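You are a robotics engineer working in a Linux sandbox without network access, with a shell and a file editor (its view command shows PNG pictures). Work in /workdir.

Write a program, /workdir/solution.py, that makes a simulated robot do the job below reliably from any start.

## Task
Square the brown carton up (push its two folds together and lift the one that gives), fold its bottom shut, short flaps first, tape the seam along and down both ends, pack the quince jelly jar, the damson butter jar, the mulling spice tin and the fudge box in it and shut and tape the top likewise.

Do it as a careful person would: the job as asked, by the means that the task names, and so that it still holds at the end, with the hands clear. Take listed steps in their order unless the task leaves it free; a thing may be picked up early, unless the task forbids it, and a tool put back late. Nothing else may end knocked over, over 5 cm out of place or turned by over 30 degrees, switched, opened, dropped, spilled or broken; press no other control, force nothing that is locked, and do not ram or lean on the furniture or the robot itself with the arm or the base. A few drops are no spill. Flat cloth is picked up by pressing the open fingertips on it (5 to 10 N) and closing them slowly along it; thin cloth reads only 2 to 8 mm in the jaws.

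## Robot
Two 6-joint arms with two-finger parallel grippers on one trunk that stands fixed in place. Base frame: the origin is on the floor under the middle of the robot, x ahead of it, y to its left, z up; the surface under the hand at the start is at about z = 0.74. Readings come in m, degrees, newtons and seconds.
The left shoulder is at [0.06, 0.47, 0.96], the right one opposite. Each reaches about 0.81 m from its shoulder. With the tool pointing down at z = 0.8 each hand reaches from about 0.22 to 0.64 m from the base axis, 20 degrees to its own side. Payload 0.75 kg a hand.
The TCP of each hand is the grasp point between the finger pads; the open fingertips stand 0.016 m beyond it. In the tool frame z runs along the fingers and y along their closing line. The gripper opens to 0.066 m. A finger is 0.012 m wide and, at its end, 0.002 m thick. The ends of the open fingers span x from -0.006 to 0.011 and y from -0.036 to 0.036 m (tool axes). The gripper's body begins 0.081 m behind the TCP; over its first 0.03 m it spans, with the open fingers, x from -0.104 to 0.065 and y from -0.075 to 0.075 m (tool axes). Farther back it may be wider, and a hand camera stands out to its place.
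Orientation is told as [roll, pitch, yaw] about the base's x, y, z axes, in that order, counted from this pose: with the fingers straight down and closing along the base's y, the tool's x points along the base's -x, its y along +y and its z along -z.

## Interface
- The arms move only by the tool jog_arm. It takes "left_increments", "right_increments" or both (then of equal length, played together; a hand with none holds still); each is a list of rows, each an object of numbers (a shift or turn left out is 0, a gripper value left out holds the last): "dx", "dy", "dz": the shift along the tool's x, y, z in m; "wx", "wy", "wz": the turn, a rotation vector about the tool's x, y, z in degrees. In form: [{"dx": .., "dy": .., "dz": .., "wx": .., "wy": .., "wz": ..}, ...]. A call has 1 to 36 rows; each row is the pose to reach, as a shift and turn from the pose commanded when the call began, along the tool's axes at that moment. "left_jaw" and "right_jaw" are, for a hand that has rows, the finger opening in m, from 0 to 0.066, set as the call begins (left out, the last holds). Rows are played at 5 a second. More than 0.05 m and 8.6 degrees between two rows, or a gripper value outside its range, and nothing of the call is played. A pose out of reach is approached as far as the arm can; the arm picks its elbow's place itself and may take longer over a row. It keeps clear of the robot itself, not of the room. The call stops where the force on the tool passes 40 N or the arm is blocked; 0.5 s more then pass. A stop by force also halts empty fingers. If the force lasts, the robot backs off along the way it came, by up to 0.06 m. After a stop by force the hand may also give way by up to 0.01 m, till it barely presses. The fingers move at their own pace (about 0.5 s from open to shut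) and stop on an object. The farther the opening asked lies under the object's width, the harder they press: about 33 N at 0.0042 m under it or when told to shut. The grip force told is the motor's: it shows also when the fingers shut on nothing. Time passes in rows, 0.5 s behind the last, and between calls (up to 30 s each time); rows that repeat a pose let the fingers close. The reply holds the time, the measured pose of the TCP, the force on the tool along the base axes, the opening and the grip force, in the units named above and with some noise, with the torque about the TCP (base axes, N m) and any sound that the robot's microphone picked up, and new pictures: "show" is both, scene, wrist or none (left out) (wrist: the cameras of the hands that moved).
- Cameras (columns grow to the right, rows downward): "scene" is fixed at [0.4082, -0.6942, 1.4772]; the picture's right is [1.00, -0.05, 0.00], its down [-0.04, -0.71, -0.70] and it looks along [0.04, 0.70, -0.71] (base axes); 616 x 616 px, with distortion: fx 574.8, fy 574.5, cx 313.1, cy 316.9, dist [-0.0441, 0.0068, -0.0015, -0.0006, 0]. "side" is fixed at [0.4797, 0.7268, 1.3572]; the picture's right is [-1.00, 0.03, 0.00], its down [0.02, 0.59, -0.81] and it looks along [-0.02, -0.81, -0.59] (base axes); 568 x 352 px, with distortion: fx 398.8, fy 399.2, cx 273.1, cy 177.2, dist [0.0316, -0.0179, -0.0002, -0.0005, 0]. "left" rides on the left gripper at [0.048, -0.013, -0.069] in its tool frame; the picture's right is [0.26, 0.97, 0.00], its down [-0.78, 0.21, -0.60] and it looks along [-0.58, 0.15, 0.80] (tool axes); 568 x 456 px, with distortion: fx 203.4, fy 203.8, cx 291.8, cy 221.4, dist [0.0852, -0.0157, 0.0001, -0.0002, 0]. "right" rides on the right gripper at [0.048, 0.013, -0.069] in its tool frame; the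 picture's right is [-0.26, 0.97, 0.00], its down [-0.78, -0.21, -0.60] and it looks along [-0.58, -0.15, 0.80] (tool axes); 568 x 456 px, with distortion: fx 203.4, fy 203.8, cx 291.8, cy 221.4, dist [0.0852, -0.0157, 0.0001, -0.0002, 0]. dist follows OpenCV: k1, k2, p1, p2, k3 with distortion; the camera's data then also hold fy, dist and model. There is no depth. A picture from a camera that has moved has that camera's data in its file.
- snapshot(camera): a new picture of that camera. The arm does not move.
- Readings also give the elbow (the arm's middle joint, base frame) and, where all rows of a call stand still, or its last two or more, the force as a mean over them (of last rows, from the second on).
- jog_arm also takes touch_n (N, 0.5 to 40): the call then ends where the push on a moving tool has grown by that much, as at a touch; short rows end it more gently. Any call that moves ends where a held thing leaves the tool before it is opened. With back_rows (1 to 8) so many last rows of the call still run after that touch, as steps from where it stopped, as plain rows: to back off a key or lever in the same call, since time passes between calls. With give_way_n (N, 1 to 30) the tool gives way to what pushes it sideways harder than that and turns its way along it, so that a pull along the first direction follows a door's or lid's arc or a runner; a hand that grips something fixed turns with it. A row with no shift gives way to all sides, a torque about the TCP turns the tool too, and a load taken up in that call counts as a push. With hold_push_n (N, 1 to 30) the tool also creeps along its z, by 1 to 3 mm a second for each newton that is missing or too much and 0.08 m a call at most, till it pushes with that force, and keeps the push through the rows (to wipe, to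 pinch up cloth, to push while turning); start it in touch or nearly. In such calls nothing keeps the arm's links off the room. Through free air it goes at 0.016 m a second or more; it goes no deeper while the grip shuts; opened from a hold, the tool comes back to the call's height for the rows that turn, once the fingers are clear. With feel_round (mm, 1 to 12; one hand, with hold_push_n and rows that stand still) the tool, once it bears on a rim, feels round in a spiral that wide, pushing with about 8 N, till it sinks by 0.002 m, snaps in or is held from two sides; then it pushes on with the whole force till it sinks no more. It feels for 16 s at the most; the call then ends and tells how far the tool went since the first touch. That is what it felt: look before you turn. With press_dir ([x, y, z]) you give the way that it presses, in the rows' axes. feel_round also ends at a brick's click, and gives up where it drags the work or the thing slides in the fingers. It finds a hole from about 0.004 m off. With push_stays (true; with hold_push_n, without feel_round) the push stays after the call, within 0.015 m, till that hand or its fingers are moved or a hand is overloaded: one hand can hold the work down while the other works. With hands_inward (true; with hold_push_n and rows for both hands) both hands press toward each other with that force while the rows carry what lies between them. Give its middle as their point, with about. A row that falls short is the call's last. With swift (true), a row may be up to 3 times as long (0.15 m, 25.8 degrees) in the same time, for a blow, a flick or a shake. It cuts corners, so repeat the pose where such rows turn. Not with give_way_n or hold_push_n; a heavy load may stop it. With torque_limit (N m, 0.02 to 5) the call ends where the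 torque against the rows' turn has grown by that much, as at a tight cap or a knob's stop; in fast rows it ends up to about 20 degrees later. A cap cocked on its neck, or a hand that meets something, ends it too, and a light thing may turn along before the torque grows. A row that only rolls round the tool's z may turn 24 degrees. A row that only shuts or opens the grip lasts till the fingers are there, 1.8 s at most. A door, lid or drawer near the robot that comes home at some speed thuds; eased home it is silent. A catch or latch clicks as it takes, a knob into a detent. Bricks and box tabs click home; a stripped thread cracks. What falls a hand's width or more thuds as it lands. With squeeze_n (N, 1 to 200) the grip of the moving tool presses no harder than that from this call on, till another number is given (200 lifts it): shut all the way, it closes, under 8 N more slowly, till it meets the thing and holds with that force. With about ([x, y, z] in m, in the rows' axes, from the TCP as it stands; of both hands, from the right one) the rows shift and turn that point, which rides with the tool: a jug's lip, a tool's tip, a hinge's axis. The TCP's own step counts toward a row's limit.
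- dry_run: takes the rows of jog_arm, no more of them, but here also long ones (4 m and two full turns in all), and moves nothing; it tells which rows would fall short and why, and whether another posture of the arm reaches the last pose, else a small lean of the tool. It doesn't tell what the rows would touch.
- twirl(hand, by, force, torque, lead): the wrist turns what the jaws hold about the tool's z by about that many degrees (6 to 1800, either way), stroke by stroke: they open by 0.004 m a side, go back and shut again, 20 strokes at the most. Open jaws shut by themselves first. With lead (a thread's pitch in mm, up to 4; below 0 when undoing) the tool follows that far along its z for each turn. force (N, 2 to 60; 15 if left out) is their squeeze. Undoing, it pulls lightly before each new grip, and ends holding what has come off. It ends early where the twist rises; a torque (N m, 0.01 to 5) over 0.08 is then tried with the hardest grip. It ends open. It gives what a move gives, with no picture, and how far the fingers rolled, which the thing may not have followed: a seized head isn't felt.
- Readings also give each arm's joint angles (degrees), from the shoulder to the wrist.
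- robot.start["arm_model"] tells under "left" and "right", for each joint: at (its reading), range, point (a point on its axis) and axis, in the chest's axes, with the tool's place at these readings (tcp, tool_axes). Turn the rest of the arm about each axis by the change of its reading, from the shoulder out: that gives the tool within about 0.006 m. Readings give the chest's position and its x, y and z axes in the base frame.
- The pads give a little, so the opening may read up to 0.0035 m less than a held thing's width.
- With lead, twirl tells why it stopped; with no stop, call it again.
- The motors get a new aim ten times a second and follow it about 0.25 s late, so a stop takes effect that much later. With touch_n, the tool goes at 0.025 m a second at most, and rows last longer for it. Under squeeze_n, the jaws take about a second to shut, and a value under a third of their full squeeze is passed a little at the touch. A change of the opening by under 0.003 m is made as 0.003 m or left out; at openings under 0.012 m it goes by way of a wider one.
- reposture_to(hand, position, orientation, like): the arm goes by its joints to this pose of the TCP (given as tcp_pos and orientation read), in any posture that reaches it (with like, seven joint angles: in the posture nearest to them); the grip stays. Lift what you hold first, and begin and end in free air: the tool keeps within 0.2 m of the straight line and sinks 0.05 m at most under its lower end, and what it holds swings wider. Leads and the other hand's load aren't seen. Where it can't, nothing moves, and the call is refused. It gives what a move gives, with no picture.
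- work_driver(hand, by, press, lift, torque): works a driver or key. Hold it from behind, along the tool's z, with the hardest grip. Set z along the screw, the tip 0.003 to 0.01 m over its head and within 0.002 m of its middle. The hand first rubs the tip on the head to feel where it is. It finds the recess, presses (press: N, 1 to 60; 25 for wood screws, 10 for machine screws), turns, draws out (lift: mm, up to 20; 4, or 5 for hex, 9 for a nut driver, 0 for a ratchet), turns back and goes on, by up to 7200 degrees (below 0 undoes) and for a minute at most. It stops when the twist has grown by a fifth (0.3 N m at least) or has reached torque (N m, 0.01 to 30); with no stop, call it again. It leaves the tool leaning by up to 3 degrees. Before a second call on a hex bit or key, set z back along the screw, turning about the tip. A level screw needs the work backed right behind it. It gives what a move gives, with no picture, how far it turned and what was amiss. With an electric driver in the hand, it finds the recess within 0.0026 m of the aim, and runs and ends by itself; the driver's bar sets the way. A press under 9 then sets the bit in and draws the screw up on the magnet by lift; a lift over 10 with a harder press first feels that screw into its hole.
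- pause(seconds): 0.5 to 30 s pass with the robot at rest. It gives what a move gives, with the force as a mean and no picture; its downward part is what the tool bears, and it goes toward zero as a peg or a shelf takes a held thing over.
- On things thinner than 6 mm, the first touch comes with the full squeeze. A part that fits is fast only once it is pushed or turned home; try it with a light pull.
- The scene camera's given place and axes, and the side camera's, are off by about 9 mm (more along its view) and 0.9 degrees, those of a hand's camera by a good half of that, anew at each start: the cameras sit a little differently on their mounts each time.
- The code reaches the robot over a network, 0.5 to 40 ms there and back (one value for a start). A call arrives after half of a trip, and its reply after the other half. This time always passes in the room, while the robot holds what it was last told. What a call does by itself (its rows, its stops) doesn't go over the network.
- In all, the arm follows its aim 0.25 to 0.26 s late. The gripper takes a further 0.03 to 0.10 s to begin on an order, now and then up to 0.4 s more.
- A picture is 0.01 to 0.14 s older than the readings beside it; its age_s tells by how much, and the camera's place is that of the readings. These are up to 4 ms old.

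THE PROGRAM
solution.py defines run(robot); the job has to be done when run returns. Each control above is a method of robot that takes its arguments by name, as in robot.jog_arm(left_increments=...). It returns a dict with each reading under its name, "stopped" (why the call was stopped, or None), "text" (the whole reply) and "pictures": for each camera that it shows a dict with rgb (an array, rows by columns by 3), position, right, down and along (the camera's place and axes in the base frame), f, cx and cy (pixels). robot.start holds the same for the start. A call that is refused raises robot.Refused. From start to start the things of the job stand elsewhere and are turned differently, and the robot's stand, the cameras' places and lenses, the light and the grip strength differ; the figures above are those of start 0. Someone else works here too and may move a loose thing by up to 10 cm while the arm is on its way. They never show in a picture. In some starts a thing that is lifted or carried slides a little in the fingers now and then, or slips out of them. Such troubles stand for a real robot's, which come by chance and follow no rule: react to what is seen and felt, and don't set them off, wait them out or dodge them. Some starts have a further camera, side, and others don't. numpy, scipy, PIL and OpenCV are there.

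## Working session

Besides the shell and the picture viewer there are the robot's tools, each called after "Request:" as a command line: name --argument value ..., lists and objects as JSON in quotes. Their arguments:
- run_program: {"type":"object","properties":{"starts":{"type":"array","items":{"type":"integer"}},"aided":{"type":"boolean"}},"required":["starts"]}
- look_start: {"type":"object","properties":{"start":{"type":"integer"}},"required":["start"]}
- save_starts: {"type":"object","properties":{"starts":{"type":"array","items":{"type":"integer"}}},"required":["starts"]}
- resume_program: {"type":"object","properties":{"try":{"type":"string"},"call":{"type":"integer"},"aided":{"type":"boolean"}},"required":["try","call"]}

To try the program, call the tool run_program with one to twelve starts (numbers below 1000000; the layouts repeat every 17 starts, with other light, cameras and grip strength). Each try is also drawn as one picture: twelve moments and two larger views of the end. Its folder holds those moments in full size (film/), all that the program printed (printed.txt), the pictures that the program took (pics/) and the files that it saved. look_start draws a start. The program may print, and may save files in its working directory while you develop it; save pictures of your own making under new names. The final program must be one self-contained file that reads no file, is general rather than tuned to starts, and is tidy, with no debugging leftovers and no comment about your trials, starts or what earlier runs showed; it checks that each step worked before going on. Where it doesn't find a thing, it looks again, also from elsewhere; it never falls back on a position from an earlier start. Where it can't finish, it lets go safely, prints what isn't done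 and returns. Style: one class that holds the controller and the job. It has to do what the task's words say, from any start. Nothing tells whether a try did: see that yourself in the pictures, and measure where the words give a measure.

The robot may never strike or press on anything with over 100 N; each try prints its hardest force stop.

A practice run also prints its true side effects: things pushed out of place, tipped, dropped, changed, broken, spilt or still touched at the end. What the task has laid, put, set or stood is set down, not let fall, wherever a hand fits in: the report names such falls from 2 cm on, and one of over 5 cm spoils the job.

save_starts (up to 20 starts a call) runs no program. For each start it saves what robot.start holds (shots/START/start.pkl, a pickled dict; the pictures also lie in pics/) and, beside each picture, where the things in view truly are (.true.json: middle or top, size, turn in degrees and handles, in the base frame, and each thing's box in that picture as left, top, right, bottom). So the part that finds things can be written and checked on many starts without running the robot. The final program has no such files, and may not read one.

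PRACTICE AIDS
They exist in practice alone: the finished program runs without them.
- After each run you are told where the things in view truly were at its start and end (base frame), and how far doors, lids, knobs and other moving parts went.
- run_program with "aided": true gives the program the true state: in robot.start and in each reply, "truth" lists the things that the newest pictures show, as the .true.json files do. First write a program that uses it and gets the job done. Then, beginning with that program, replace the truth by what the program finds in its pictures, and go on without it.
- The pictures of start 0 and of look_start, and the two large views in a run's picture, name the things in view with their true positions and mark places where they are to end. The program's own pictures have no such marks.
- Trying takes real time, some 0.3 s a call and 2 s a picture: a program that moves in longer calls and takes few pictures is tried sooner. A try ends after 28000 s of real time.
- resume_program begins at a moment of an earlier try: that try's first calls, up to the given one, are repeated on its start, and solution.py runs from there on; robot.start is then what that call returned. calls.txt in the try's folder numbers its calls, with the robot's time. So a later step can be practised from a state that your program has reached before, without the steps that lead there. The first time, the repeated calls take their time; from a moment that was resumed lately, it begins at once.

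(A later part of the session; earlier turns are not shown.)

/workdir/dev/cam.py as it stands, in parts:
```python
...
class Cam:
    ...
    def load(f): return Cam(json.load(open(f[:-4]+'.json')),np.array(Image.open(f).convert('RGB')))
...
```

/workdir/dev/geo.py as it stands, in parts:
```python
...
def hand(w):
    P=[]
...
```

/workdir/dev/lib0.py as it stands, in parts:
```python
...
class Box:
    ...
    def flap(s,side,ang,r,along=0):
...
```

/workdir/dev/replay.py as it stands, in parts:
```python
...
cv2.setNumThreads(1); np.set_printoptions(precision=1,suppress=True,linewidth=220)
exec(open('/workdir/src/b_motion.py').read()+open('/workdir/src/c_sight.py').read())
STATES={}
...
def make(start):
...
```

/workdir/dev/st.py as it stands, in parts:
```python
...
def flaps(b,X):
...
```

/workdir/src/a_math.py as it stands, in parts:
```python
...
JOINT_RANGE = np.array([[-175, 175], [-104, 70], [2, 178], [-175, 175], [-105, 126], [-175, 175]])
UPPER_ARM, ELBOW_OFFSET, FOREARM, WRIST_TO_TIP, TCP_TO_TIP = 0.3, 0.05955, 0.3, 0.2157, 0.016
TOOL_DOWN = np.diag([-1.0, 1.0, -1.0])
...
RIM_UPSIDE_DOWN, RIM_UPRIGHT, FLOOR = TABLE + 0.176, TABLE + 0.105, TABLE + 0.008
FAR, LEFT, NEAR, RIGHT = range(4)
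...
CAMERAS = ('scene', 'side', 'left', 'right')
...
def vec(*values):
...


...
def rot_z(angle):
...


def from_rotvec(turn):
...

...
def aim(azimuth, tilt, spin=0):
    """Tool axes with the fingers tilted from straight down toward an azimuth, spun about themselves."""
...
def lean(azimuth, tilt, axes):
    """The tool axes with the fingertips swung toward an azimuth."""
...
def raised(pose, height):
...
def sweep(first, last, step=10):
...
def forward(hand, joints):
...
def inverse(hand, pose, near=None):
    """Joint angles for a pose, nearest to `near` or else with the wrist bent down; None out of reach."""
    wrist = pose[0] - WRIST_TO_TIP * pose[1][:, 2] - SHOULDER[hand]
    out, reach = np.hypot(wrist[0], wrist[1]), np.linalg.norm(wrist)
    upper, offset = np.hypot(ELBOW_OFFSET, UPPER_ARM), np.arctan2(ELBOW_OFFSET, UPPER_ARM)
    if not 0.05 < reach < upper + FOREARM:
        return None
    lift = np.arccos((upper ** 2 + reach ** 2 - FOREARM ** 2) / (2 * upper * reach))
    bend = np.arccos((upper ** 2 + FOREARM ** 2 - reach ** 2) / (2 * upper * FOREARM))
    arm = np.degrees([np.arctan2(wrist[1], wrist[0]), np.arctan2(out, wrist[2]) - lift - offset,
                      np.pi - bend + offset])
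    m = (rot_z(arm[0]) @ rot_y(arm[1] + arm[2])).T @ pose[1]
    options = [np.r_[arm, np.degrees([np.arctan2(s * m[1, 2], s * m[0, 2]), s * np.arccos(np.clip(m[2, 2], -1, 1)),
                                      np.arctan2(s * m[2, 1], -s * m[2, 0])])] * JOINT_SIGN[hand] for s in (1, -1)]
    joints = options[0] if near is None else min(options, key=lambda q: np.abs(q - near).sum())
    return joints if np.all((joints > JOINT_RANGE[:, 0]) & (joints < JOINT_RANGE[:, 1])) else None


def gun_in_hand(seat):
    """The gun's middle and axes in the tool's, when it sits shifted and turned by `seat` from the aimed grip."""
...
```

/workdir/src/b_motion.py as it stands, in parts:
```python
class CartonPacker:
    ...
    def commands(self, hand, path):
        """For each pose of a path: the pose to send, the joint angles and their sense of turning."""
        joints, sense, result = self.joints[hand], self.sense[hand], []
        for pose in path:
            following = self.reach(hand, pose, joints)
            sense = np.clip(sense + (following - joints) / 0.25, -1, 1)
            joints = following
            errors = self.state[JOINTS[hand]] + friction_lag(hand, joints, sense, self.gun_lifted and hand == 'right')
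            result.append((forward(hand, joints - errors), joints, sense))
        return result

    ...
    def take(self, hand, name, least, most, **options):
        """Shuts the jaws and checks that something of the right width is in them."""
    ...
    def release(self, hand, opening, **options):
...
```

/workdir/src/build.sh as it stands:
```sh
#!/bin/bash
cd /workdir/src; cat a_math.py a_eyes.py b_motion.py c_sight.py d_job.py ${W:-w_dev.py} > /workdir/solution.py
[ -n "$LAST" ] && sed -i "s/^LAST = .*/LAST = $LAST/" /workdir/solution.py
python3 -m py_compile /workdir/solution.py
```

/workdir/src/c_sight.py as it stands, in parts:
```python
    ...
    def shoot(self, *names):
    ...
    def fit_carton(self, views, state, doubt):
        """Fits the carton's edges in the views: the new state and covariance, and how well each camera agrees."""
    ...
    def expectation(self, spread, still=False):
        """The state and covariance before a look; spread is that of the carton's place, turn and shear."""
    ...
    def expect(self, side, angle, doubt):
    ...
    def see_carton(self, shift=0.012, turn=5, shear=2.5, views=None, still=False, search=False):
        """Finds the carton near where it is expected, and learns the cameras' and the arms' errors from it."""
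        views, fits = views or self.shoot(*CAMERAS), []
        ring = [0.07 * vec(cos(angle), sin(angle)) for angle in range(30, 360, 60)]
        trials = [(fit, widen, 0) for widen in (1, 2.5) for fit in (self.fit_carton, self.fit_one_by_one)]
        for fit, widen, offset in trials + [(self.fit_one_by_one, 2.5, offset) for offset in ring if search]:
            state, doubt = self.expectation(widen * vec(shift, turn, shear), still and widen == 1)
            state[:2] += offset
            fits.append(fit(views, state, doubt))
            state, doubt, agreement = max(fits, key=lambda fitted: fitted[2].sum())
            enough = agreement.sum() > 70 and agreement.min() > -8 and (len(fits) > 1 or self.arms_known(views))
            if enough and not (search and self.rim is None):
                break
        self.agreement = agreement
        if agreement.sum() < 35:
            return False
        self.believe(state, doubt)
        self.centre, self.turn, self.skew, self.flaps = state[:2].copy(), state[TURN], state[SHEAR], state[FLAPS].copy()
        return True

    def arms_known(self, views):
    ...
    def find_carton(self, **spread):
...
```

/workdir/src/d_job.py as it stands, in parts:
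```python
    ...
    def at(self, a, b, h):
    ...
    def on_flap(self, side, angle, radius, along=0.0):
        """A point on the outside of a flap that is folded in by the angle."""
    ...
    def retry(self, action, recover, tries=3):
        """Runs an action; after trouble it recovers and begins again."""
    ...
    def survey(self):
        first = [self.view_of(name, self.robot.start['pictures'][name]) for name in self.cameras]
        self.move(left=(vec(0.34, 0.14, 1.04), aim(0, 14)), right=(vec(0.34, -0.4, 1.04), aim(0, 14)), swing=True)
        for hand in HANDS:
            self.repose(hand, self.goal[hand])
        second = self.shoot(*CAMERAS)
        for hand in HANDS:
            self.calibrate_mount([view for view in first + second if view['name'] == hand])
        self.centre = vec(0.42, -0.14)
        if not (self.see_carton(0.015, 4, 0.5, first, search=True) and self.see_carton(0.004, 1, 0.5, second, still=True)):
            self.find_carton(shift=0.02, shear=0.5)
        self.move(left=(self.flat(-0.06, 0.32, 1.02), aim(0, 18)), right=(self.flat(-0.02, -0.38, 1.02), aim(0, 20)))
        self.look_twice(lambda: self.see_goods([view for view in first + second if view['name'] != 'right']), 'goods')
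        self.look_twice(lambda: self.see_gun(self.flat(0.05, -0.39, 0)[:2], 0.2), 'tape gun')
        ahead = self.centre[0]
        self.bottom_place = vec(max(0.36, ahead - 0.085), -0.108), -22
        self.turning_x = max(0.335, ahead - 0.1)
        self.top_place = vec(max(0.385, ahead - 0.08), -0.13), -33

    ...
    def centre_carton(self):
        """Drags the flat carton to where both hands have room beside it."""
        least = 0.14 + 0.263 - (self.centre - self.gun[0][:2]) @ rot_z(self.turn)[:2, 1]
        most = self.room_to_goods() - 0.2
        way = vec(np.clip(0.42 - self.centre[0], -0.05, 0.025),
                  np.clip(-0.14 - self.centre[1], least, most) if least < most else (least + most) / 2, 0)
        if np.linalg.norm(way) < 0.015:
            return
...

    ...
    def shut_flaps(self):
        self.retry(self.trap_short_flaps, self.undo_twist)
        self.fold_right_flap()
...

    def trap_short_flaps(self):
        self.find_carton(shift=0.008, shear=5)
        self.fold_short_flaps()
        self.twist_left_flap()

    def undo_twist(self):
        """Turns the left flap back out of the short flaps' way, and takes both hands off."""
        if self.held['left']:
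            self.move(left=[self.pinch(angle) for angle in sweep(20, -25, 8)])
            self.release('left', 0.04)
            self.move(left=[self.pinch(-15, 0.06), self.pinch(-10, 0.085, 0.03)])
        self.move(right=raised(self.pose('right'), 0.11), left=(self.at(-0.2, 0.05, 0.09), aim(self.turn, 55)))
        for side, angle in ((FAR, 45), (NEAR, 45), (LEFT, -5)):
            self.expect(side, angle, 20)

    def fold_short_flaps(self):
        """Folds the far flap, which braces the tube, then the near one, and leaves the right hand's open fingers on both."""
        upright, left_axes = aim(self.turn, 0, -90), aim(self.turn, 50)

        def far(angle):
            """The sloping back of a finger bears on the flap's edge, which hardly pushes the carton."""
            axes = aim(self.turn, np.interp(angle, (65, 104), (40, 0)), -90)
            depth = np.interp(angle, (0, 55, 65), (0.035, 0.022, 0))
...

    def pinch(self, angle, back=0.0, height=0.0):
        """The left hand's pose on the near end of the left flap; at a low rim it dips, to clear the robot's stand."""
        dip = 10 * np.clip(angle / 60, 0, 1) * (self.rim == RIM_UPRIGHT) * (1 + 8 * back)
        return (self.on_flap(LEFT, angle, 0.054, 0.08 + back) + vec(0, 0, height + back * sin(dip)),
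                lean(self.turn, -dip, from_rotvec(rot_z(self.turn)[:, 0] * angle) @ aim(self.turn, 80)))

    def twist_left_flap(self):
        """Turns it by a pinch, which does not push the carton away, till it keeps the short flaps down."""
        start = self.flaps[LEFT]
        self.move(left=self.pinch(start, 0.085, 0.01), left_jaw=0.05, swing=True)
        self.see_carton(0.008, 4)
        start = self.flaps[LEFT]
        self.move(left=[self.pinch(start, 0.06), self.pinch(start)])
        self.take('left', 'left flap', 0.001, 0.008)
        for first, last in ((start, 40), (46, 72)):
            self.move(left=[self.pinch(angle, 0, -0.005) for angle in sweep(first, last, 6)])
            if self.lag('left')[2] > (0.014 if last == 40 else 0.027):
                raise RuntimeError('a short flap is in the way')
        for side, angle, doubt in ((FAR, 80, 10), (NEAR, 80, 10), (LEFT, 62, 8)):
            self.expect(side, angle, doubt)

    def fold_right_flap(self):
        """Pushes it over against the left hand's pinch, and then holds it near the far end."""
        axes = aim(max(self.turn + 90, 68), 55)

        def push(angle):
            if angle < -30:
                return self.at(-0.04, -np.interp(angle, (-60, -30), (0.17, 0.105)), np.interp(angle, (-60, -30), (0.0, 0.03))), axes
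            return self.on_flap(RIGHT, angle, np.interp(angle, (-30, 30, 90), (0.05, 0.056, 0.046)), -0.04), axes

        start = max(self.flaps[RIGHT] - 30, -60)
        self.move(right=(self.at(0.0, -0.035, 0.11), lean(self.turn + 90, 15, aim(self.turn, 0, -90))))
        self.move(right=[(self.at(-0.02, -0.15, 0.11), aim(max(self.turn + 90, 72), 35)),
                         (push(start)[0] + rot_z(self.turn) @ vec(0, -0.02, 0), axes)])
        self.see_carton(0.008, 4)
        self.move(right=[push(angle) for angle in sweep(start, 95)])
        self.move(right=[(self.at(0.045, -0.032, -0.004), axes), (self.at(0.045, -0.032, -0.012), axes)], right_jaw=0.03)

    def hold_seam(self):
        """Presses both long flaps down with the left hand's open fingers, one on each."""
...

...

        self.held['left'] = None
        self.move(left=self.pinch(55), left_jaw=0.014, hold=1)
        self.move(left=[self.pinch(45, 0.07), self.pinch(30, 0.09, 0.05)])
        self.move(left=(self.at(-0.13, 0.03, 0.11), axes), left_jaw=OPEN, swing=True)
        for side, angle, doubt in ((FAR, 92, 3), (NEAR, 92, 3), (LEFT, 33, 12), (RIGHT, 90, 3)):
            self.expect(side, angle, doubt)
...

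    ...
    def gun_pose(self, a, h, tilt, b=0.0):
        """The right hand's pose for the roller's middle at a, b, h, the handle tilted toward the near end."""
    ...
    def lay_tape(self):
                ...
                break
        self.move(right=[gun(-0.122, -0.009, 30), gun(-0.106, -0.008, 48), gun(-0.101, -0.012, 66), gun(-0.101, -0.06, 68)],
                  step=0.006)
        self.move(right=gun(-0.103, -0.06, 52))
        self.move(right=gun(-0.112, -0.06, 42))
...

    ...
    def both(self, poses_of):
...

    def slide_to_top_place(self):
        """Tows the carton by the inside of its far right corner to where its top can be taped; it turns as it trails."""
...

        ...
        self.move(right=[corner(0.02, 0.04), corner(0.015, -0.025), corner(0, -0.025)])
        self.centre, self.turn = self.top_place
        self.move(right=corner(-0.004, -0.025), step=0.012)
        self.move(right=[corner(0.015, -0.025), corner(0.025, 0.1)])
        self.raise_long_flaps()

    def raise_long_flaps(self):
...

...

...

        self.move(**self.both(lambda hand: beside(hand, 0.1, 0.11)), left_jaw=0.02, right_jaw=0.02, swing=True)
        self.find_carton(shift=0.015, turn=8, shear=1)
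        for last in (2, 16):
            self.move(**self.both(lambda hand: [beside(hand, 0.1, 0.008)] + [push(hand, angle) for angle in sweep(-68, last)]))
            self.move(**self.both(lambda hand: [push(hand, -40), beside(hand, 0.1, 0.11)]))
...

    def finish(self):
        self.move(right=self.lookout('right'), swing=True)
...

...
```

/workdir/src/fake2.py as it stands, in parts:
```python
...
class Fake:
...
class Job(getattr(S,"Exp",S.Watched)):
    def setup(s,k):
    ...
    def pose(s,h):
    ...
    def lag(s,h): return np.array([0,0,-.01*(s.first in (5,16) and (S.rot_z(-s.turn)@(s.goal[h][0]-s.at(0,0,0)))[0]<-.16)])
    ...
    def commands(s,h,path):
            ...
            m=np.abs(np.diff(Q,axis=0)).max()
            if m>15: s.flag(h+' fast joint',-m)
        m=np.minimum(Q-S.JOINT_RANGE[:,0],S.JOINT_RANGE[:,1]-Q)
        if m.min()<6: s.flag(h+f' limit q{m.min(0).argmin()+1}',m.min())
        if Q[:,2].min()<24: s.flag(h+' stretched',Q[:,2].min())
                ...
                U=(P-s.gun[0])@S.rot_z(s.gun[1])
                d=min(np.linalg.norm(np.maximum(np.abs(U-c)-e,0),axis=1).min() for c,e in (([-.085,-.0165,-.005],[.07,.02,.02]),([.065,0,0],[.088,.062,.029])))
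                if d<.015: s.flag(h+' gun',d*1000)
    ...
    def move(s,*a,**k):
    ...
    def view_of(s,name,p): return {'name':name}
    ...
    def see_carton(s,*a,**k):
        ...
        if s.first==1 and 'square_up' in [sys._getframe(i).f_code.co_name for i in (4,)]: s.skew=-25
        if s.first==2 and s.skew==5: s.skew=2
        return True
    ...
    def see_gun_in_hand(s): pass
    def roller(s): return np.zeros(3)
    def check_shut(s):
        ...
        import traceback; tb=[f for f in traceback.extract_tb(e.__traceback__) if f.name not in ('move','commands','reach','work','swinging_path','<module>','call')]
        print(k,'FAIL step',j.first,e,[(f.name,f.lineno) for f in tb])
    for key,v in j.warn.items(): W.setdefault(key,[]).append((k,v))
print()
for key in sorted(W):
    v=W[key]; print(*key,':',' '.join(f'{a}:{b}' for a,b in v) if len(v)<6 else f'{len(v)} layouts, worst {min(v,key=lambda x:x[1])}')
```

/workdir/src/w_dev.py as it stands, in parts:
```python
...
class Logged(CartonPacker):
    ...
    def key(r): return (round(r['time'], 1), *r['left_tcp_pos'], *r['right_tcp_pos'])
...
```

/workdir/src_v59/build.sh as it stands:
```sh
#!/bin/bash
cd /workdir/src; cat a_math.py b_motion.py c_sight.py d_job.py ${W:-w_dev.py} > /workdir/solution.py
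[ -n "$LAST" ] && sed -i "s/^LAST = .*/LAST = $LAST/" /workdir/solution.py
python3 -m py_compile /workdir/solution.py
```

```bash
cd /workdir/src; cat > ed.py <<'E'
def sub(f,a,b,n=1):
    s=open(f).read(); assert s.count(a)>=1,(f,a); assert n==0 or s.count(a)==n,(f,a,s.count(a)); open(f,'w').write(s.replace(a,b))
def between(f,a,b,new):
    s=open(f).read(); i=s.index(a); j=s.index(b,i); open(f,'w').write(s[:i]+new+s[j:])
E
grep -h "raise_long_flaps" ../runs/059*/out.txt | awk 'NR%3==1' | cut -c1-110; python3 - <<'E'
from ed import *
sub('a_math.py','''    joints = options[0] if near is None else min(options, key=lambda q: np.abs(q - near).sum())
    return joints if np.all((joints > JOINT_RANGE[:, 0]) & (joints < JOINT_RANGE[:, 1])) else None''','''    joints = options[0] if near is None else near + min(((q - near + 180) % 360 - 180 for q in options), key=np.linalg.norm)
    return joints if np.all(np.abs(joints - np.clip(joints, *JOINT_RANGE.T)) <= JOINT_SLACK) else None''')
sub('a_math.py',"UPPER_ARM, ELBOW","JOINT_SLACK = np.array([0, 0, 0, 5, 3, 9])\nUPPER_ARM, ELBOW") if False else None
sub('a_math.py',"UPPER_ARM, ELBOW_OFFSET, FOREARM, WRIST","JOINT_SLACK = np.array([0, 0, 0, 5, 3, 9])\nUPPER_ARM, ELBOW_OFFSET, FOREARM, WRIST")
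sub('b_motion.py',"forward(hand, joints - errors), joints","forward(hand, np.clip(joints - errors, *(JOINT_RANGE + vec(0.5, -0.5)).T)), joints")
sub('d_job.py',"least = 0.14 + 0.263","least = 0.165 + 0.263")
sub('d_job.py',"""        start = self.flaps[LEFT]
        self.move(left=self.pinch(start, 0.085, 0.01), left_jaw=0.05, swing=True)
        self.see_carton(0.008, 4)
        start = self.flaps[LEFT]
""","""        self.move(left=self.pinch(max(self.flaps[LEFT], -15), 0.085, 0.01), left_jaw=0.05, swing=True)
        self.see_carton(0.008, 4)
        start = max(self.flaps[LEFT], -15)
""")
sub('fake2.py',"        if s.first==2 and s.skew==5","        if s.first==13 and s.turn<-20 and 'A' in os.environ: s.centre,s.turn=s.top_place[0]+[.02,-.01],float(os.environ['A'])\n        if s.first==2 and s.skew==5")
sub('fake2.py',"if m.min()<6:","if m.min()<0:")
sub('fake2.py',"if m>15:","if m>19:")
E
bash build.sh; A=-43 python3 fake2.py 2>&1 | cut -c1-200 | tail -64
```

```text
[333] raise_long_flaps:858 t=398.9 S(409,-141,792) A-43 t90 sk-1 F-2 L-56 N-0 R-54 |l e=[2 1 1] F=[-16   8   0
[317] raise_long_flaps:858 t=368.3 S(378,-142,792) A-30 t90 sk1 F-1 L-56 N-0 R-55 |l e=[0 1 0] F=[-18   9   0]
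[324] raise_long_flaps:858 t=363.9 S(380,-150,794) A-30 t91 sk-1 F-1 L-55 N-0 R-56 |l e=[0 0 1] F=[-17   9   0
Trying again, as left [ 0.401 -0.027  0.894] z[ 0.712 -0.68  -0.173] q=[  61.935   34.688  108.984 -154.673   46.075  169.151]
1 FAIL step 14 left [ 0.404 -0.024  0.897] z[ 0.698 -0.692 -0.181] q=[  60.736   33.737  109.648 -157.417   44.842  175.857] [('shut_flaps', 1092), ('retry', 1713), ('retry', 905), ('noted', 1712), ('
Trying again, as left [ 0.406 -0.027  0.894] z[ 0.712 -0.68  -0.173] q=[  61.303   34.955  108.388 -155.377   45.618  169.432]
2 FAIL step 14 left [ 0.405 -0.028  0.897] z[ 0.708 -0.679 -0.192] q=[  61.306   34.003  108.293 -154.668   43.567  167.936] [('shut_flaps', 1092), ('retry', 1713), ('retry', 905), ('noted', 1712), ('
Trying again, as left [ 0.401 -0.027  0.894] z[ 0.712 -0.68  -0.173] q=[  61.935   34.688  108.984 -154.673   46.075  169.151]
3 FAIL step 14 left [ 0.404 -0.024  0.897] z[ 0.698 -0.692 -0.181] q=[  60.736   33.737  109.648 -157.417   44.842  175.857] [('shut_flaps', 1092), ('retry', 1713), ('retry', 905), ('noted', 1712), ('
Trying again, as left [ 0.401 -0.027  0.894] z[ 0.712 -0.68  -0.173] q=[  61.935   34.688  108.984 -154.673   46.075  169.151]
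4 FAIL step 14 left [ 0.404 -0.024  0.897] z[ 0.698 -0.692 -0.181] q=[  60.736   33.737  109.648 -157.417   44.842  175.857] [('shut_flaps', 1092), ('retry', 1713), ('retry', 905), ('noted', 1712), ('
Trying again, as left [ 0.401 -0.027  0.894] z[ 0.712 -0.68  -0.173] q=[  61.935   34.688  108.984 -154.673   46.075  169.151]
5 FAIL step 14 left [ 0.404 -0.024  0.897] z[ 0.698 -0.692 -0.181] q=[  60.736   33.737  109.648 -157.417   44.842  175.857] [('shut_flaps', 1092), ('retry', 1713), ('retry', 905), ('noted', 1712), ('
Trying again, as left [ 0.401 -0.027  0.894] z[ 0.712 -0.68  -0.173] q=[  61.935   34.688  108.984 -154.673   46.075  169.151]
6 FAIL step 14 left [ 0.404 -0.024  0.897] z[ 0.698 -0.692 -0.181] q=[  60.736   33.737  109.648 -157.417   44.842  175.857] [('shut_flaps', 1092), ('retry', 1713), ('retry', 905), ('noted', 1712), ('
Trying again, as left [ 0.406 -0.027  0.894] z[ 0.712 -0.68  -0.173] q=[  61.303   34.955  108.388 -155.377   45.618  169.432]
7 FAIL step 14 left [ 0.405 -0.028  0.897] z[ 0.708 -0.679 -0.192] q=[  61.306   34.003  108.293 -154.668   43.567  167.936] [('shut_flaps', 1092), ('retry', 1713), ('retry', 905), ('noted', 1712), ('
Trying again, as left [ 0.401 -0.027  0.894] z[ 0.712 -0.68  -0.173] q=[  61.935   34.688  108.984 -154.673   46.075  169.151]
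8 FAIL step 14 left [ 0.404 -0.024  0.897] z[ 0.698 -0.692 -0.181] q=[  60.736   33.737  109.648 -157.417   44.842  175.857] [('shut_flaps', 1092), ('retry', 1713), ('retry', 905), ('noted', 1712), ('
Trying again, as left [ 0.401 -0.027  0.894] z[ 0.712 -0.68  -0.173] q=[  61.935   34.688  108.984 -154.673   46.075  169.151]
9 FAIL step 14 left [ 0.404 -0.024  0.897] z[ 0.698 -0.692 -0.181] q=[  60.736   33.737  109.648 -157.417   44.842  175.857] [('shut_flaps', 1092), ('retry', 1713), ('retry', 905), ('noted', 1712), ('
Trying again, as left [ 0.401 -0.027  0.894] z[ 0.712 -0.68  -0.173] q=[  61.935   34.688  108.984 -154.673   46.075  169.151]
10 FAIL step 14 left [ 0.404 -0.024  0.897] z[ 0.698 -0.692 -0.181] q=[  60.736   33.737  109.648 -157.417   44.842  175.857] [('shut_flaps', 1092), ('retry', 1713), ('retry', 905), ('noted', 1712), (
Trying again, as left [ 0.401 -0.027  0.894] z[ 0.712 -0.68  -0.173] q=[  61.935   34.688  108.984 -154.673   46.075  169.151]
11 FAIL step 14 left [ 0.404 -0.024  0.897] z[ 0.698 -0.692 -0.181] q=[  60.736   33.737  109.648 -157.417   44.842  175.857] [('shut_flaps', 1092), ('retry', 1713), ('retry', 905), ('noted', 1712), (
Trying again, as left [ 0.401 -0.027  0.894] z[ 0.712 -0.68  -0.173] q=[  61.935   34.688  108.984 -154.673   46.075  169.151]
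12 FAIL step 14 left [ 0.404 -0.024  0.897] z[ 0.698 -0.692 -0.181] q=[  60.736   33.737  109.648 -157.417   44.842  175.857] [('shut_flaps', 1092), ('retry', 1713), ('retry', 905), ('noted', 1712), (
Trying again, as left [ 0.401 -0.027  0.894] z[ 0.712 -0.68  -0.173] q=[  61.935   34.688  108.984 -154.673   46.075  169.151]
13 FAIL step 14 left [ 0.404 -0.024  0.897] z[ 0.698 -0.692 -0.181] q=[  60.736   33.737  109.648 -157.417   44.842  175.857] [('shut_flaps', 1092), ('retry', 1713), ('retry', 905), ('noted', 1712), (
Trying again, as left [ 0.406 -0.027  0.894] z[ 0.712 -0.68  -0.173] q=[  61.303   34.955  108.388 -155.377   45.618  169.432]
14 FAIL step 14 left [ 0.405 -0.028  0.897] z[ 0.708 -0.679 -0.192] q=[  61.306   34.003  108.293 -154.668   43.567  167.936] [('shut_flaps', 1092), ('retry', 1713), ('retry', 905), ('noted', 1712), (
Trying again, as left [ 0.401 -0.027  0.894] z[ 0.712 -0.68  -0.173] q=[  61.935   34.688  108.984 -154.673   46.075  169.151]
15 FAIL step 14 left [ 0.404 -0.024  0.897] z[ 0.698 -0.692 -0.181] q=[  60.736   33.737  109.648 -157.417   44.842  175.857] [('shut_flaps', 1092), ('retry', 1713), ('retry', 905), ('noted', 1712), (
Trying again, as left [ 0.401 -0.027  0.894] z[ 0.712 -0.68  -0.173] q=[  61.935   34.688  108.984 -154.673   46.075  169.151]
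16 FAIL step 14 left [ 0.404 -0.024  0.897] z[ 0.698 -0.692 -0.181] q=[  60.736   33.737  109.648 -157.417   44.842  175.857] [('shut_flaps', 1092), ('retry', 1713), ('retry', 905), ('noted', 1712), (

1 push_folds 977 left fudge box : 16:12
1 push_folds 977 left quince jar : 11:1
1 push_folds 977 right gun : 4:12 5:7 11:3 12:15
1 push_folds 978 left fudge box : 16:9
1 push_folds 978 left quince jar : 11:1
1 push_folds 978 right gun : 1:11 4:6 5:2 11:0 12:7
1 push_folds 982 left fudge box : 16:10
1 push_folds 982 left quince jar : 11:1
1 push_folds 982 right gun : 1:11 4:7 5:3 11:0 12:8
1 push_folds 983 left quince jar : 11:10
1 push_folds 983 right gun : 1:13 4:8 5:5 11:0 12:8
1 push_folds 985 right gun : 4:8 5:8 11:4 12:8
1 push_folds 991 right gun : 1:11 4:7 5:3 11:0 12:8
1 square_up 958 right gun : 11:15
3 fold_right_flap 1174 right fast joint : 17 layouts, worst (1, -24)
3 fold_short_flaps 1138 hands : 17 layouts, worst (0, 15)
3 hold_seam 1196 hands : 17 layouts, worst (0, 28)
3 twist_left_flap 1157 left platform : 13 layouts, worst (1, 20)
7 roll_over 1365 right gun : 4:8 11:13
9 pick 1423 left platform : 6:9
9 take 555 left platform : 6:9
10 pick 1423 left leaflet : 15:6
10 pick 1423 left quince jar : 7 layouts, worst (11, 8)
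10 pick 1425 left leaflet : 15:14
10 take 555 left leaflet : 15:6
10 take 555 left quince jar : 7 layouts, worst (11, 8)
13 raise_long_flaps 1498 left leaflet : 9 layouts, worst (3, -18)
14 fold_short_flaps 1138 hands : 17 layouts, worst (0, 15)
14 take 555 left limit q6 : 17 layouts, worst (0, -1)
14 twist_left_flap 1151 left platform : 17 layouts, worst (0, 9)
14 twist_left_flap 1154 left limit q6 : 17 layouts, worst (0, -1)
```

```bash
cd /workdir/src; python3 - <<'E'
from ed import *
f='d_job.py'
sub(f,"least = 0.165 + 0.263","least = 0.15 + 0.263")
between(f,'    def trap_short_flaps','    def fold_short_flaps','''    def trap_short_flaps(self):
        """Folds the short flaps and then the left one far enough to keep them down."""
        self.find_carton(shift=0.008, shear=5)
        self.fold_short_flaps()
        for first, last in ((self.meet_left_flap(), 40), (46, 72)):
            self.move(left=[self.on_left_flap(angle) for angle in sweep(first, last, 6)])
            if np.linalg.norm(self.lag('left')) > (0.018 if last == 40 else 0.03):
                raise RuntimeError('a short flap is in the way')
        for side, angle, doubt in ((FAR, 80, 10), (NEAR, 80, 10), (LEFT, 64, 8)):
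            self.expect(side, angle, doubt)

    def free_short_flaps(self):
        """Turns the left flap back out of the short flaps' way, and takes both hands off."""
        if self.held['left']:
            self.move(left=[self.pinch(angle) for angle in sweep(20, -25, 8)])
            self.release('left', 0.04)
            self.move(left=[self.pinch(-15, 0.06), self.pinch(-10, 0.085, 0.03)])
        self.move(**self.both(lambda hand: raised(self.pose(hand), 0.11 if hand == 'right' else 0.05)))
        for side, angle in ((FAR, 45), (NEAR, 45), (LEFT, -5)):
            self.expect(side, angle, 20)

''')
sub(f,"self.undo_twist","self.free_short_flaps")
between(f,'    def pinch(','        self.move(right=[(self.at(0.045, -0.032, -0.004)','''    def pinch(self, angle, back=0.0, height=0.0):
        """The left hand's pose on the near end of the left flap."""
        return (self.on_flap(LEFT, angle, 0.054, 0.08 + back) + vec(0, 0, height),
                from_rotvec(rot_z(self.turn)[:, 0] * angle) @ aim(self.turn, 80))

    def push(self, hand, angle):
        """A hand's pose on the outside of the long flap on its side; it comes from below one that hangs out."""
        side = 1 if hand == 'left' else -1
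        axes = aim(-80 if hand == 'left' else max(self.turn + 90, 68), 55)
        if angle < -30:
            return self.at(-0.04, side * np.interp(angle, (-60, -30), (0.17, 0.105)), np.interp(angle, (-60, -30), (0, 0.03))), axes
        return self.on_flap(LEFT if side > 0 else RIGHT, angle, np.interp(angle, (-30, 30, 90), (0.05, 0.056, 0.046)), 0.04 * side), axes

    def on_left_flap(self, angle):
        return self.pinch(angle, 0, -0.005) if self.held['left'] else self.push('left', angle)

    def meet_left_flap(self):
        """The empty carton's flap is pinched, as a push would shove the carton away; gives the angle to go on from."""
        if self.rim == RIM_UPRIGHT:
            start = max(self.flaps[LEFT] - 30, -60)
            self.move(left=[(self.at(-0.12, 0.16, 0.11), aim(-60, 45)), raised(self.push('left', start), 0.08)], left_jaw=0.02, swing=True)
            self.see_carton(0.005, 2)
            return start
        self.move(left=self.pinch(self.flaps[LEFT], 0.085, 0.01), left_jaw=0.05, swing=True)
        self.see_carton(0.008, 4)
        self.move(left=[self.pinch(self.flaps[LEFT], 0.06), self.pinch(self.flaps[LEFT])])
        self.take('left', 'left flap', 0.001, 0.008)
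        return self.flaps[LEFT]

    def fold_right_flap(self):
        """Pushes it over while the left hand holds the left one, and then holds it near the far end."""
        start = max(self.flaps[RIGHT] - 30, -60)
        point, axes = self.push('right', start)
        self.move(right=(self.at(0.0, -0.035, 0.11), lean(self.turn + 90, 15, aim(self.turn, 0, -90))))
        self.move(right=[(self.at(-0.02, -0.15, 0.11), aim(max(self.turn + 90, 72), 35)),
                         (point + rot_z(self.turn) @ vec(0, -0.02, 0), axes)])
        self.see_carton(0.008, 4)
        self.move(right=[self.push('right', angle) for angle in sweep(start, 95)])
''')
sub(f,"""        self.held['left'] = None
        self.move(left=self.pinch(55), left_jaw=0.014, hold=1)
        self.move(left=[self.pinch(45, 0.07), self.pinch(30, 0.09, 0.05)])
""","""        if self.held['left']:
            self.held['left'] = None
            self.move(left=self.pinch(55), left_jaw=0.014, hold=1)
            self.move(left=[self.pinch(45, 0.07), self.pinch(30, 0.09, 0.05)])
        else:
            self.move(left=[self.push('left', 40), raised(self.push('left', 0), 0.06)])
""")
sub(f,"(LEFT, 33, 12), (RIGHT, 90, 3)","(LEFT, 30, 15), (RIGHT, 90, 3)")
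between(f,"        self.raise_long_flaps()\n","    def finish","""        self.find_carton(shift=0.015, turn=8, shear=1)

""")
sub('fake2.py',"(([-.085,-.0165,-.005],[.07,.02,.02]),([.065,0,0],[.088,.062,.029])))","(([-.085,-.0165,-.004],[.07,.012,.018]),([.11,-.03,0],[.043,.032,.027])));d=min(d,np.hypot(np.maximum(np.linalg.norm(U[:,:2]-[.0345,.009],axis=1)-.053,0),np.maximum(U[:,2]-.029,0)).min())")
sub('fake2.py',"print(k,'FAIL step',j.first,e,[(f.name,f.lineno) for f in tb])","print(k,'FAIL step',j.first,str(e)[:120],[(f.name,f.lineno) for f in tb][-3:]); break")
sub('fake2.py',"    def roller(s)","    def retry(s,a,r,tries=3): return a()\n    def roller(s)")
sub('fake2.py',"for key in sorted(W):\n","for key in sorted(W):\n    if key[0]<int(os.environ.get('FROM',0)): continue\n")
E
bash build.sh; python3 fake2.py 2>&1 | cut -c1-200 | tail -44; for a in -43 -25; do echo A=$a; FROM=13 A=$a python3 fake2.py 0 1 3 2>&1 | cut -c1-200; done
```

```text
0 ok 504; 1 ok 477; 2 ok 526; 3 ok 502; 4 ok 491; 5 ok 494; 6 ok 461; 7 ok 471; 8 ok 504; 9 ok 519; 10 ok 516; 11 ok 460; 12 ok 518; 13 ok 519; 14 ok 493; 15 ok 462; 16 ok 520; 
1 push_folds 977 left quince jar : 11:8
1 push_folds 977 right gun : 4:15 5:12 11:12 12:15
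1 push_folds 978 left quince jar : 11:8
1 push_folds 978 right gun : 4:8 5:6 11:7 12:7
1 push_folds 982 left quince jar : 11:8
1 push_folds 982 right gun : 4:9 5:7 11:8 12:8
1 push_folds 983 right gun : 4:12 5:9 11:9 12:9
1 push_folds 985 right gun : 5:11 11:13
1 push_folds 991 right gun : 4:9 5:7 11:8 12:8
3 fold_right_flap 1183 right fast joint : 17 layouts, worst (1, -24)
3 fold_short_flaps 1144 hands : 17 layouts, worst (0, 15)
3 hold_seam 1208 hands : 17 layouts, worst (0, 28)
3 trap_short_flaps 1101 left platform : 13 layouts, worst (1, 20)
7 roll_over 1377 right gun : 4:13
9 pick 1435 left platform : 6:9
9 take 555 left platform : 6:9
10 pick 1435 left leaflet : 15:6
10 pick 1435 left quince jar : 7 layouts, worst (11, 8)
10 pick 1437 left leaflet : 15:14
10 take 555 left leaflet : 15:6
10 take 555 left quince jar : 7 layouts, worst (11, 8)
14 fold_right_flap 1182 hands : 17 layouts, worst (0, 9)
14 fold_right_flap 1183 right fast joint : 17 layouts, worst (0, -25)
14 fold_right_flap 1183 right platform : 17 layouts, worst (1, 13)
14 fold_right_flap 1186 right platform : 13 layouts, worst (1, 18)
14 fold_short_flaps 1135 left platform : 17 layouts, worst (0, 13)
14 fold_short_flaps 1144 hands : 17 layouts, worst (0, 15)
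14 trap_short_flaps 1101 hands : 17 layouts, worst (0, 5)
16 lay_tape 1301 hands : 17 layouts, worst (0, 29)
16 lay_tape 1310 right platform : 17 layouts, worst (0, 0)
16 lay_tape 1312 right platform : 17 layouts, worst (0, 18)
A=-43
0 FAIL step 16 left [ 0.451 -0.096  0.885] z[-0.32  -0.754 -0.574] q=None [('lay_tape', 1301), ('plan', 497)]

A=-25
0 ok 505; 1 ok 478; 3 ok 503; 
14 fold_right_flap 1182 hands : 0:6 1:6 3:6
14 fold_right_flap 1183 right fast joint : 0:-20 1:-20 3:-20
14 fold_short_flaps 1135 left platform : 0:13 1:13 3:13
14 fold_short_flaps 1144 hands : 0:15 1:15 3:15
14 trap_short_flaps 1101 hands : 0:2 1:2 3:2
16 lay_tape 1310 right platform : 0:0 1:0 3:0
16 lay_tape 1312 right platform : 0:18 1:18 3:18
```

```bash
cd /workdir/src; cat > /tmp/dbg.py <<'E'
import sys; sys.argv=['x','99']
src=open('/workdir/src/fake2.py').read().split("os.makedirs")[0]; exec(src)
j=Job(Fake(1)); j.setup(1); j.rim=S.RIM_UPRIGHT
G=geo.hand(.022)-[0,0,.016]
for c,t in (((.385,-.13),-33),((.40,-.13),-33),((.41,-.13),-30),((.385,-.13),-38)):
  j.centre=np.array(c); j.turn=t
  for a,h,tl in ((-.101,-.06,68),(-.127,-.06,68),(-.127,-.06,58),(-.127,-.045,58)):
    p,R=j.gun_pose(a,h,tl); P=p+G@R.T; d=np.maximum(P[:,0]-.18,P[:,2]-.833); k=d.argmin()
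    m,A=S.gun_in_hand(S.GUN_SEAT); e=p+R@(m+A@[-.155,-.0165,0])
    print(c,t,a,h,tl,'tip',p,'worst',round(d[k]*1000),P[k],G[k],'butt',e,S.inverse('right',(p,R)))
E
cd /tmp/fk; python3 /tmp/dbg.py | cut -c1-230
```

```text
(0.385, -0.13) -33 -0.101 -0.06 68 tip [0.177 0.029 0.885] worst -2 [ 0.07  -0.012  0.831] [ 0.04   0.075 -0.094] butt [0.08  0.068 0.927] [100.622  41.56   90.317 -78.165  78.898  55.774]
(0.385, -0.13) -33 -0.127 -0.06 68 tip [0.155 0.043 0.885] worst -2 [0.048 0.003 0.831] [ 0.04   0.075 -0.094] butt [0.058 0.082 0.927] [102.845  44.247  84.713 -76.29   81.194  53.267]
(0.385, -0.13) -33 -0.127 -0.06 58 tip [0.172 0.032 0.911] worst 37 [ 0.057 -0.004  0.87 ] [ 0.04   0.075 -0.094] butt [0.082 0.066 0.971] [100.047  34.776  91.283 -72.812  73.779  55.529]
(0.385, -0.13) -33 -0.127 -0.045 58 tip [0.172 0.032 0.926] worst 52 [ 0.057 -0.004  0.885] [ 0.04   0.075 -0.094] butt [0.082 0.066 0.986] [100.047  33.138  90.87  -72.254  74.394  53.494]
(0.4, -0.13) -33 -0.101 -0.06 68 tip [0.192 0.029 0.885] worst -2 [ 0.085 -0.012  0.831] [ 0.04   0.075 -0.094] butt [0.095 0.068 0.927] [ 98.803  41.202  91.065 -79.409  77.498  55.897]
(0.4, -0.13) -33 -0.127 -0.06 68 tip [0.17  0.043 0.885] worst -2 [0.063 0.003 0.831] [ 0.04   0.075 -0.094] butt [0.073 0.082 0.927] [101.107  43.777  85.692 -77.42   79.767  53.459]
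(0.4, -0.13) -33 -0.127 -0.06 58 tip [0.187 0.032 0.911] worst 37 [ 0.072 -0.004  0.87 ] [ 0.04   0.075 -0.094] butt [0.097 0.066 0.971] [ 98.207  34.412  91.978 -73.866  72.262  55.416]
(0.4, -0.13) -33 -0.127 -0.045 58 tip [0.187 0.032 0.926] worst 52 [ 0.072 -0.004  0.885] [ 0.04   0.075 -0.094] butt [0.097 0.066 0.986] [ 98.207  32.763  91.566 -73.245  72.846  53.344]
(0.41, -0.13) -30 -0.101 -0.06 68 tip [0.194 0.018 0.885] worst -2 [ 0.089 -0.028  0.831] [ 0.04   0.075 -0.094] butt [0.095 0.052 0.927] [ 98.678  38.199  97.368 -82.294  74.75   58.883]
(0.41, -0.13) -30 -0.127 -0.06 68 tip [0.172 0.031 0.885] worst -2 [ 0.066 -0.015  0.831] [ 0.04   0.075 -0.094] butt [0.073 0.065 0.927] [101.212  40.45   92.64  -79.976  76.923  56.647]
(0.41, -0.13) -30 -0.127 -0.06 58 tip [0.189 0.021 0.911] worst 37 [ 0.076 -0.021  0.87 ] [ 0.04   0.075 -0.094] butt [0.098 0.05  0.971] [ 98.022  31.165  98.136 -76.584  69.088  57.719]
(0.41, -0.13) -30 -0.127 -0.045 58 tip [0.189 0.021 0.926] worst 52 [ 0.076 -0.021  0.885] [ 0.04   0.075 -0.094] butt [0.098 0.05  0.986] [ 98.022  29.424  97.729 -75.797  69.601  55.489]
(0.385, -0.13) -38 -0.101 -0.06 68 tip [0.192 0.047 0.885] worst -2 [0.081 0.015 0.831] [ 0.04   0.075 -0.094] butt [0.099 0.094 0.927] [ 98.53   46.534  79.966 -75.543  82.318  50.989]
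(0.385, -0.13) -38 -0.127 -0.06 68 tip [0.171 0.063 0.885] worst -2 [0.061 0.031 0.831] [ 0.04   0.075 -0.094] butt [0.078 0.11  0.927] [100.505  49.78   73.252 -74.087  84.793  48.049]
(0.385, -0.13) -38 -0.127 -0.06 58 tip [0.187 0.05  0.911] worst 37 [0.07  0.024 0.87 ] [ 0.04   0.075 -0.094] butt [0.101 0.092 0.971] [ 98.019  40.053  81.156 -70.193  77.666  51.596]
(0.385, -0.13) -38 -0.127 -0.045 58 tip [0.187 0.05  0.926] worst 52 [0.07  0.024 0.885] [ 0.04   0.075 -0.094] butt [0.101 0.092 0.986] [ 98.019  38.545  80.723 -69.805  78.33   49.73 ]
```

```bash
cd /workdir/src; for d in 0 1 11; do grep -h "slide_to_top_place" ../runs/059_start$d/out.txt | cut -c1-120 | sed -n '2,3p'; done; python3 - <<'E'
from ed import *
f='d_job.py'
sub(f,"axes = aim(-80 if hand == 'left' else max(self.turn + 90, 68), 55)","axes = aim(-80, 70) if hand == 'left' else aim(max(self.turn + 90, 68), 55)")
sub(f,"0.04 * side), axes","0.05 if side > 0 else -0.04), axes")
sub(f,"""        self.move(right=[gun(-0.122, -0.009, 30), gun(-0.106, -0.008, 48), gun(-0.101, -0.012, 66), gun(-0.101, -0.06, 68)],
                  step=0.006)
""","""        for pose in (gun(-0.122, -0.009, 30), gun(-0.106, -0.008, 48), gun(-0.101, -0.012, 66), gun(-0.101, -0.03, 67), gun(-0.101, -0.05, 67)):
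            self.move(right=pose, step=0.006)
""")
sub(f,"gun(-0.103, -0.06, 52)","gun(-0.103, -0.055, 52)")
E
bash build.sh; FROM=13 python3 fake2.py 0 1 3 2>&1 | cut -c1-200
```

```text
[330] slide_to_top_place:843 t=389.7 S(388,-36,792) A-3 t90 sk-1 F-0 L-56 N-0 R-54 |r e=[-4  5  6] F=[0 3 6] w=0
[331] slide_to_top_place:845 t=392.8 S(409,-140,792) A-43 t90 sk-1 F-1 L-56 N-0 R-54 |r e=[2 5 4] F=[ 9 10 -3] w=0
[314] slide_to_top_place:843 t=359.6 S(334,-55,792) A1 t90 sk1 F-2 L-56 N-0 R-55 |r e=[-3  7  3] F=[1 9 6] w=0
[315] slide_to_top_place:845 t=362.3 S(378,-141,792) A-29 t90 sk2 F-4 L-56 N-0 R-55 |r e=[0 6 2] F=[11 11 -3] w=0
[321] slide_to_top_place:843 t=355.1 S(347,-59,792) A1 t89 sk-1 F-1 L-55 N-0 R-56 |r e=[-3  6  5] F=[-3  2  7] w=0
[322] slide_to_top_place:845 t=358.0 S(379,-151,792) A-30 t89 sk-1 F-2 L-55 R-56 |r e=[-1  4  1] F=[10 13 -3] w=0
0 ok 509; 1 ok 483; 3 ok 507; 
14 fold_right_flap 1183 right fast joint : 0:-25 1:-25 3:-25
14 fold_right_flap 1183 right platform : 0:15 1:13 3:13
14 fold_right_flap 1186 right platform : 1:18 3:18
14 fold_short_flaps 1135 left platform : 0:13 1:13 3:13
14 fold_short_flaps 1144 hands : 0:15 1:15 3:15
14 trap_short_flaps 1101 hands : 0:21 1:21 3:21
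16 lay_tape 1301 hands : 0:29 1:29 3:29
16 lay_tape 1311 right platform : 0:12 1:12 3:12
```

```bash
cd /workdir/src; python3 - <<'E'
exec(open('a_math.py').read())
r=vec(.106,-.071,0)
for K in (.018,.02,.022,.025):
  o=[]
  for a,b in (((388,-36,-3),(409,-140,-43)),((334,-55,1),(378,-141,-29)),((347,-59,1),(379,-151,-30))):
    d=(vec(*b[:2],0)-vec(*a[:2],0))/1000+rot_z(b[2])@r-rot_z(a[2])@r; t=a[2]
    for _ in range(10): t+=np.degrees(np.cross(rot_z(t)@r,d/10)[2]/K)
    o.append(round(t-b[2],1))
  print(K,o)
E
python3 - <<'E'
from ed import *
f='/workdir/src/d_job.py'
sub(f,"""        self.centre, self.turn = self.top_place
""","""        self.centre, self.turn = min((self.after_tow(vec(x, y, 0)) for x in np.arange(-0.04, 0.08, 0.005)
                                      for y in np.arange(-0.2, -0.05, 0.005)), key=self.miss_of_top_place)
""")
sub(f,"""    def slide_to_top_place(self):""",'''    def after_tow(self, way):
        """The carton's centre and turn after its far right corner has been pulled along a straight way."""
        corner, turn = vec(0.106, -0.071, 0), self.turn
        for _ in range(10):
            turn += np.degrees(np.cross(rot_z(turn) @ corner, way / 10)[2] / 0.0215)
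        return (self.at(*corner) + way - rot_z(turn) @ corner)[:2], turn

    def miss_of_top_place(self, place):
        (centre, turn), (best_centre, best_turn) = place, self.top_place
        return np.linalg.norm(np.r_[(centre - best_centre) / vec(0.01, 0.02), (turn - best_turn) / 3])

    def slide_to_top_place(self):''')
sub(f,"-0.13), -33","-0.13), -31")
E
bash build.sh; FROM=13 python3 fake2.py 2>&1 | cut -c1-200
cat > ../dev/first.py <<'E'
from replay import *
from multiprocessing import Pool
import os
def one(k):
    j=make(k); T={}
    for f in glob.glob(f'/workdir/shots/{k}/pics/*.true.json'): T.update({t['name']:t for t in json.load(open(f))['things']})
    V=[j.view_of(c,j.robot.start['pictures'][c]) for c in j.cameras if c!='side']; j.centre=vec(.42,-.14); t=time.time()
    ok=j.see_carton(.015,4,.5,V,search=True); return f"{k} {ok} {(j.centre-T['brown carton']['centre'][:2])*1000} {j.turn:.1f} {j.agreement.round()} {time.time()-t:.1f}"
with Pool(2) as p: print('\n'.join(p.map(one,sorted(int(x) for x in os.listdir('/workdir/shots')))))
E
cd ../dev; python3 first.py
```

```text
0.018 [np.float64(-7.0), np.float64(-4.7), np.float64(-8.1)]
0.02 [np.float64(-3.8), np.float64(-2.2), np.float64(-5.3)]
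0.022 [np.float64(-0.9), np.float64(-0.0), np.float64(-2.9)]
0.025 [np.float64(2.8), np.float64(2.8), np.float64(0.3)]
0 ok 509; 1 ok 483; 2 ok 531; 3 ok 508; 4 ok 498; 5 ok 500; 6 ok 467; 7 ok 476; 8 ok 510; 9 ok 525; 10 ok 522; 11 ok 465; 12 ok 525; 13 ok 525; 14 ok 499; 15 ok 468; 16 ok 526; 
14 fold_right_flap 1183 right fast joint : 17 layouts, worst (0, -26)
14 fold_right_flap 1183 right platform : 17 layouts, worst (1, 14)
14 fold_right_flap 1186 right platform : 13 layouts, worst (1, 19)
14 fold_short_flaps 1135 left platform : 17 layouts, worst (0, 13)
14 fold_short_flaps 1144 hands : 17 layouts, worst (0, 15)
14 trap_short_flaps 1101 hands : 17 layouts, worst (1, 20)
16 lay_tape 1301 hands : 0:28 2:28 7:28 14:28
16 lay_tape 1311 right platform : 17 layouts, worst (0, 12)
16 lay_tape 1315 left fast joint : 17 layouts, worst (0, -21)
0 True [-5.3 -3.5] -0.0 [155.   0.  40. 100.] 7.4
1 True [-0.4  1.2] -1.0 [153.   0.  57. 124.] 7.3
2 True [-1.6  8.7] -0.9 [158.   0.  21. 116.] 5.9
3 True [-2.1  2.7] -0.9 [130.   0.  45. 139.] 6.9
4 True [ -1.4 -11.6] -0.6 [126.   0.  28.  92.] 5.9
5 True [ 8.  -3.2] -0.2 [117.   0.  73. 128.] 6.8
6 True [-2.9 -0.1] 0.1 [144.   0.  60.  84.] 5.9
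7 True [-1.6  6.2] -0.2 [157.   0.  46. 132.] 6.6
8 True [-3.8 -3. ] -1.1 [143.   0.  39.  96.] 7.0
9 True [-1.7  4.4] -0.6 [166.   0.  42. 130.] 7.4
10 True [7.2 1.7] -0.6 [155.   0.  29. 142.] 6.2
11 True [-0.9  0.1] -0.3 [150.   0.  46. 128.] 6.1
12 True [3.3 4.9] 0.9 [150.   0.  40. 128.] 7.3
13 True [4.4 4.4] -0.2 [153.   0.  27. 122.] 6.7
14 True [5.  3.7] -0.3 [145.   0.  17. 124.] 6.9
15 True [2.3 1.5] 0.2 [152.   0.  36. 140.] 5.8
16 True [6.8 3.3] -0.6 [151.   0.  62. 121.] 8.1
```

```bash
cd /workdir/src; python3 - <<'E'
from ed import *
sub('d_job.py','/ 0.0215','/ 0.023')
sub('c_sight.py','''            enough = agreement.sum() > 70 and agreement.min() > -8 and (len(fits) > 1 or self.arms_known(views))
            if enough and not (search and self.rim is None):
                break
''','''            if agreement.sum() > enough and agreement.min() > -8 and (len(fits) > 1 or self.arms_known(views)):
                break
''')
sub('c_sight.py',"        views, fits = views or self.shoot(*CAMERAS), []\n","        views, fits, enough = views or self.shoot(*CAMERAS), [], 190 if search and self.rim is None else 70\n")
E
cd ../dev; cat > first2.py <<'E'
from replay import *
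from multiprocessing import Pool
import os
def one(k):
    j=make(k); T={}
    for f in glob.glob(f'/workdir/shots/{k}/pics/*.true.json'): T.update({t['name']:t for t in json.load(open(f))['things']})
    V=[j.view_of(c,j.robot.start['pictures'][c]) for c in j.cameras]; c=np.array(T['brown carton']['centre'][:2]); o=[]
    for d in ((0,.1),(0,-.1),(.07,0),(.04,.05),(0,.05),(0,-.04)):
        j.centre=c+d; s,_,a=j.fit_carton(V,*j.expectation(vec(.01,4,.5)))
        if np.abs(s[:2]-c).max()>.015: o.append(round(a.sum()))
    return k,len(V),o
with Pool(2) as p: print(p.map(one,range(17)))
E
python3 first2.py
```

```text
[(0, 4, [4, 112, 70, 307]), (1, 4, [41, 95, 90, 412]), (2, 4, [26, 134, 83, 387, 385]), (3, 4, [147, 143, 65]), (4, 4, [0, 26, -20, 132, 206, 249]), (5, 4, [32, 145, 81, 337, 338, 370]), (6, 4, [90, 98, 71, -61]), (7, 4, [91, 146, 103, 109, 446]), (8, 4, [82, 133, 67, 399]), (9, 4, [35, 151, 103, 351]), (10, 4, [-11, 81, 74, 148, 349]), (11, 4, [47, 131, 109]), (12, 4, [-21, 77, 158, 327, 251]), (13, 4, [14, 82, 94, 374]), (14, 4, [17, 56, 210, 163, 64]), (15, 4, [194, 106, 100, 204, 387]), (16, 4, [23, 121, 69, 458])]
```

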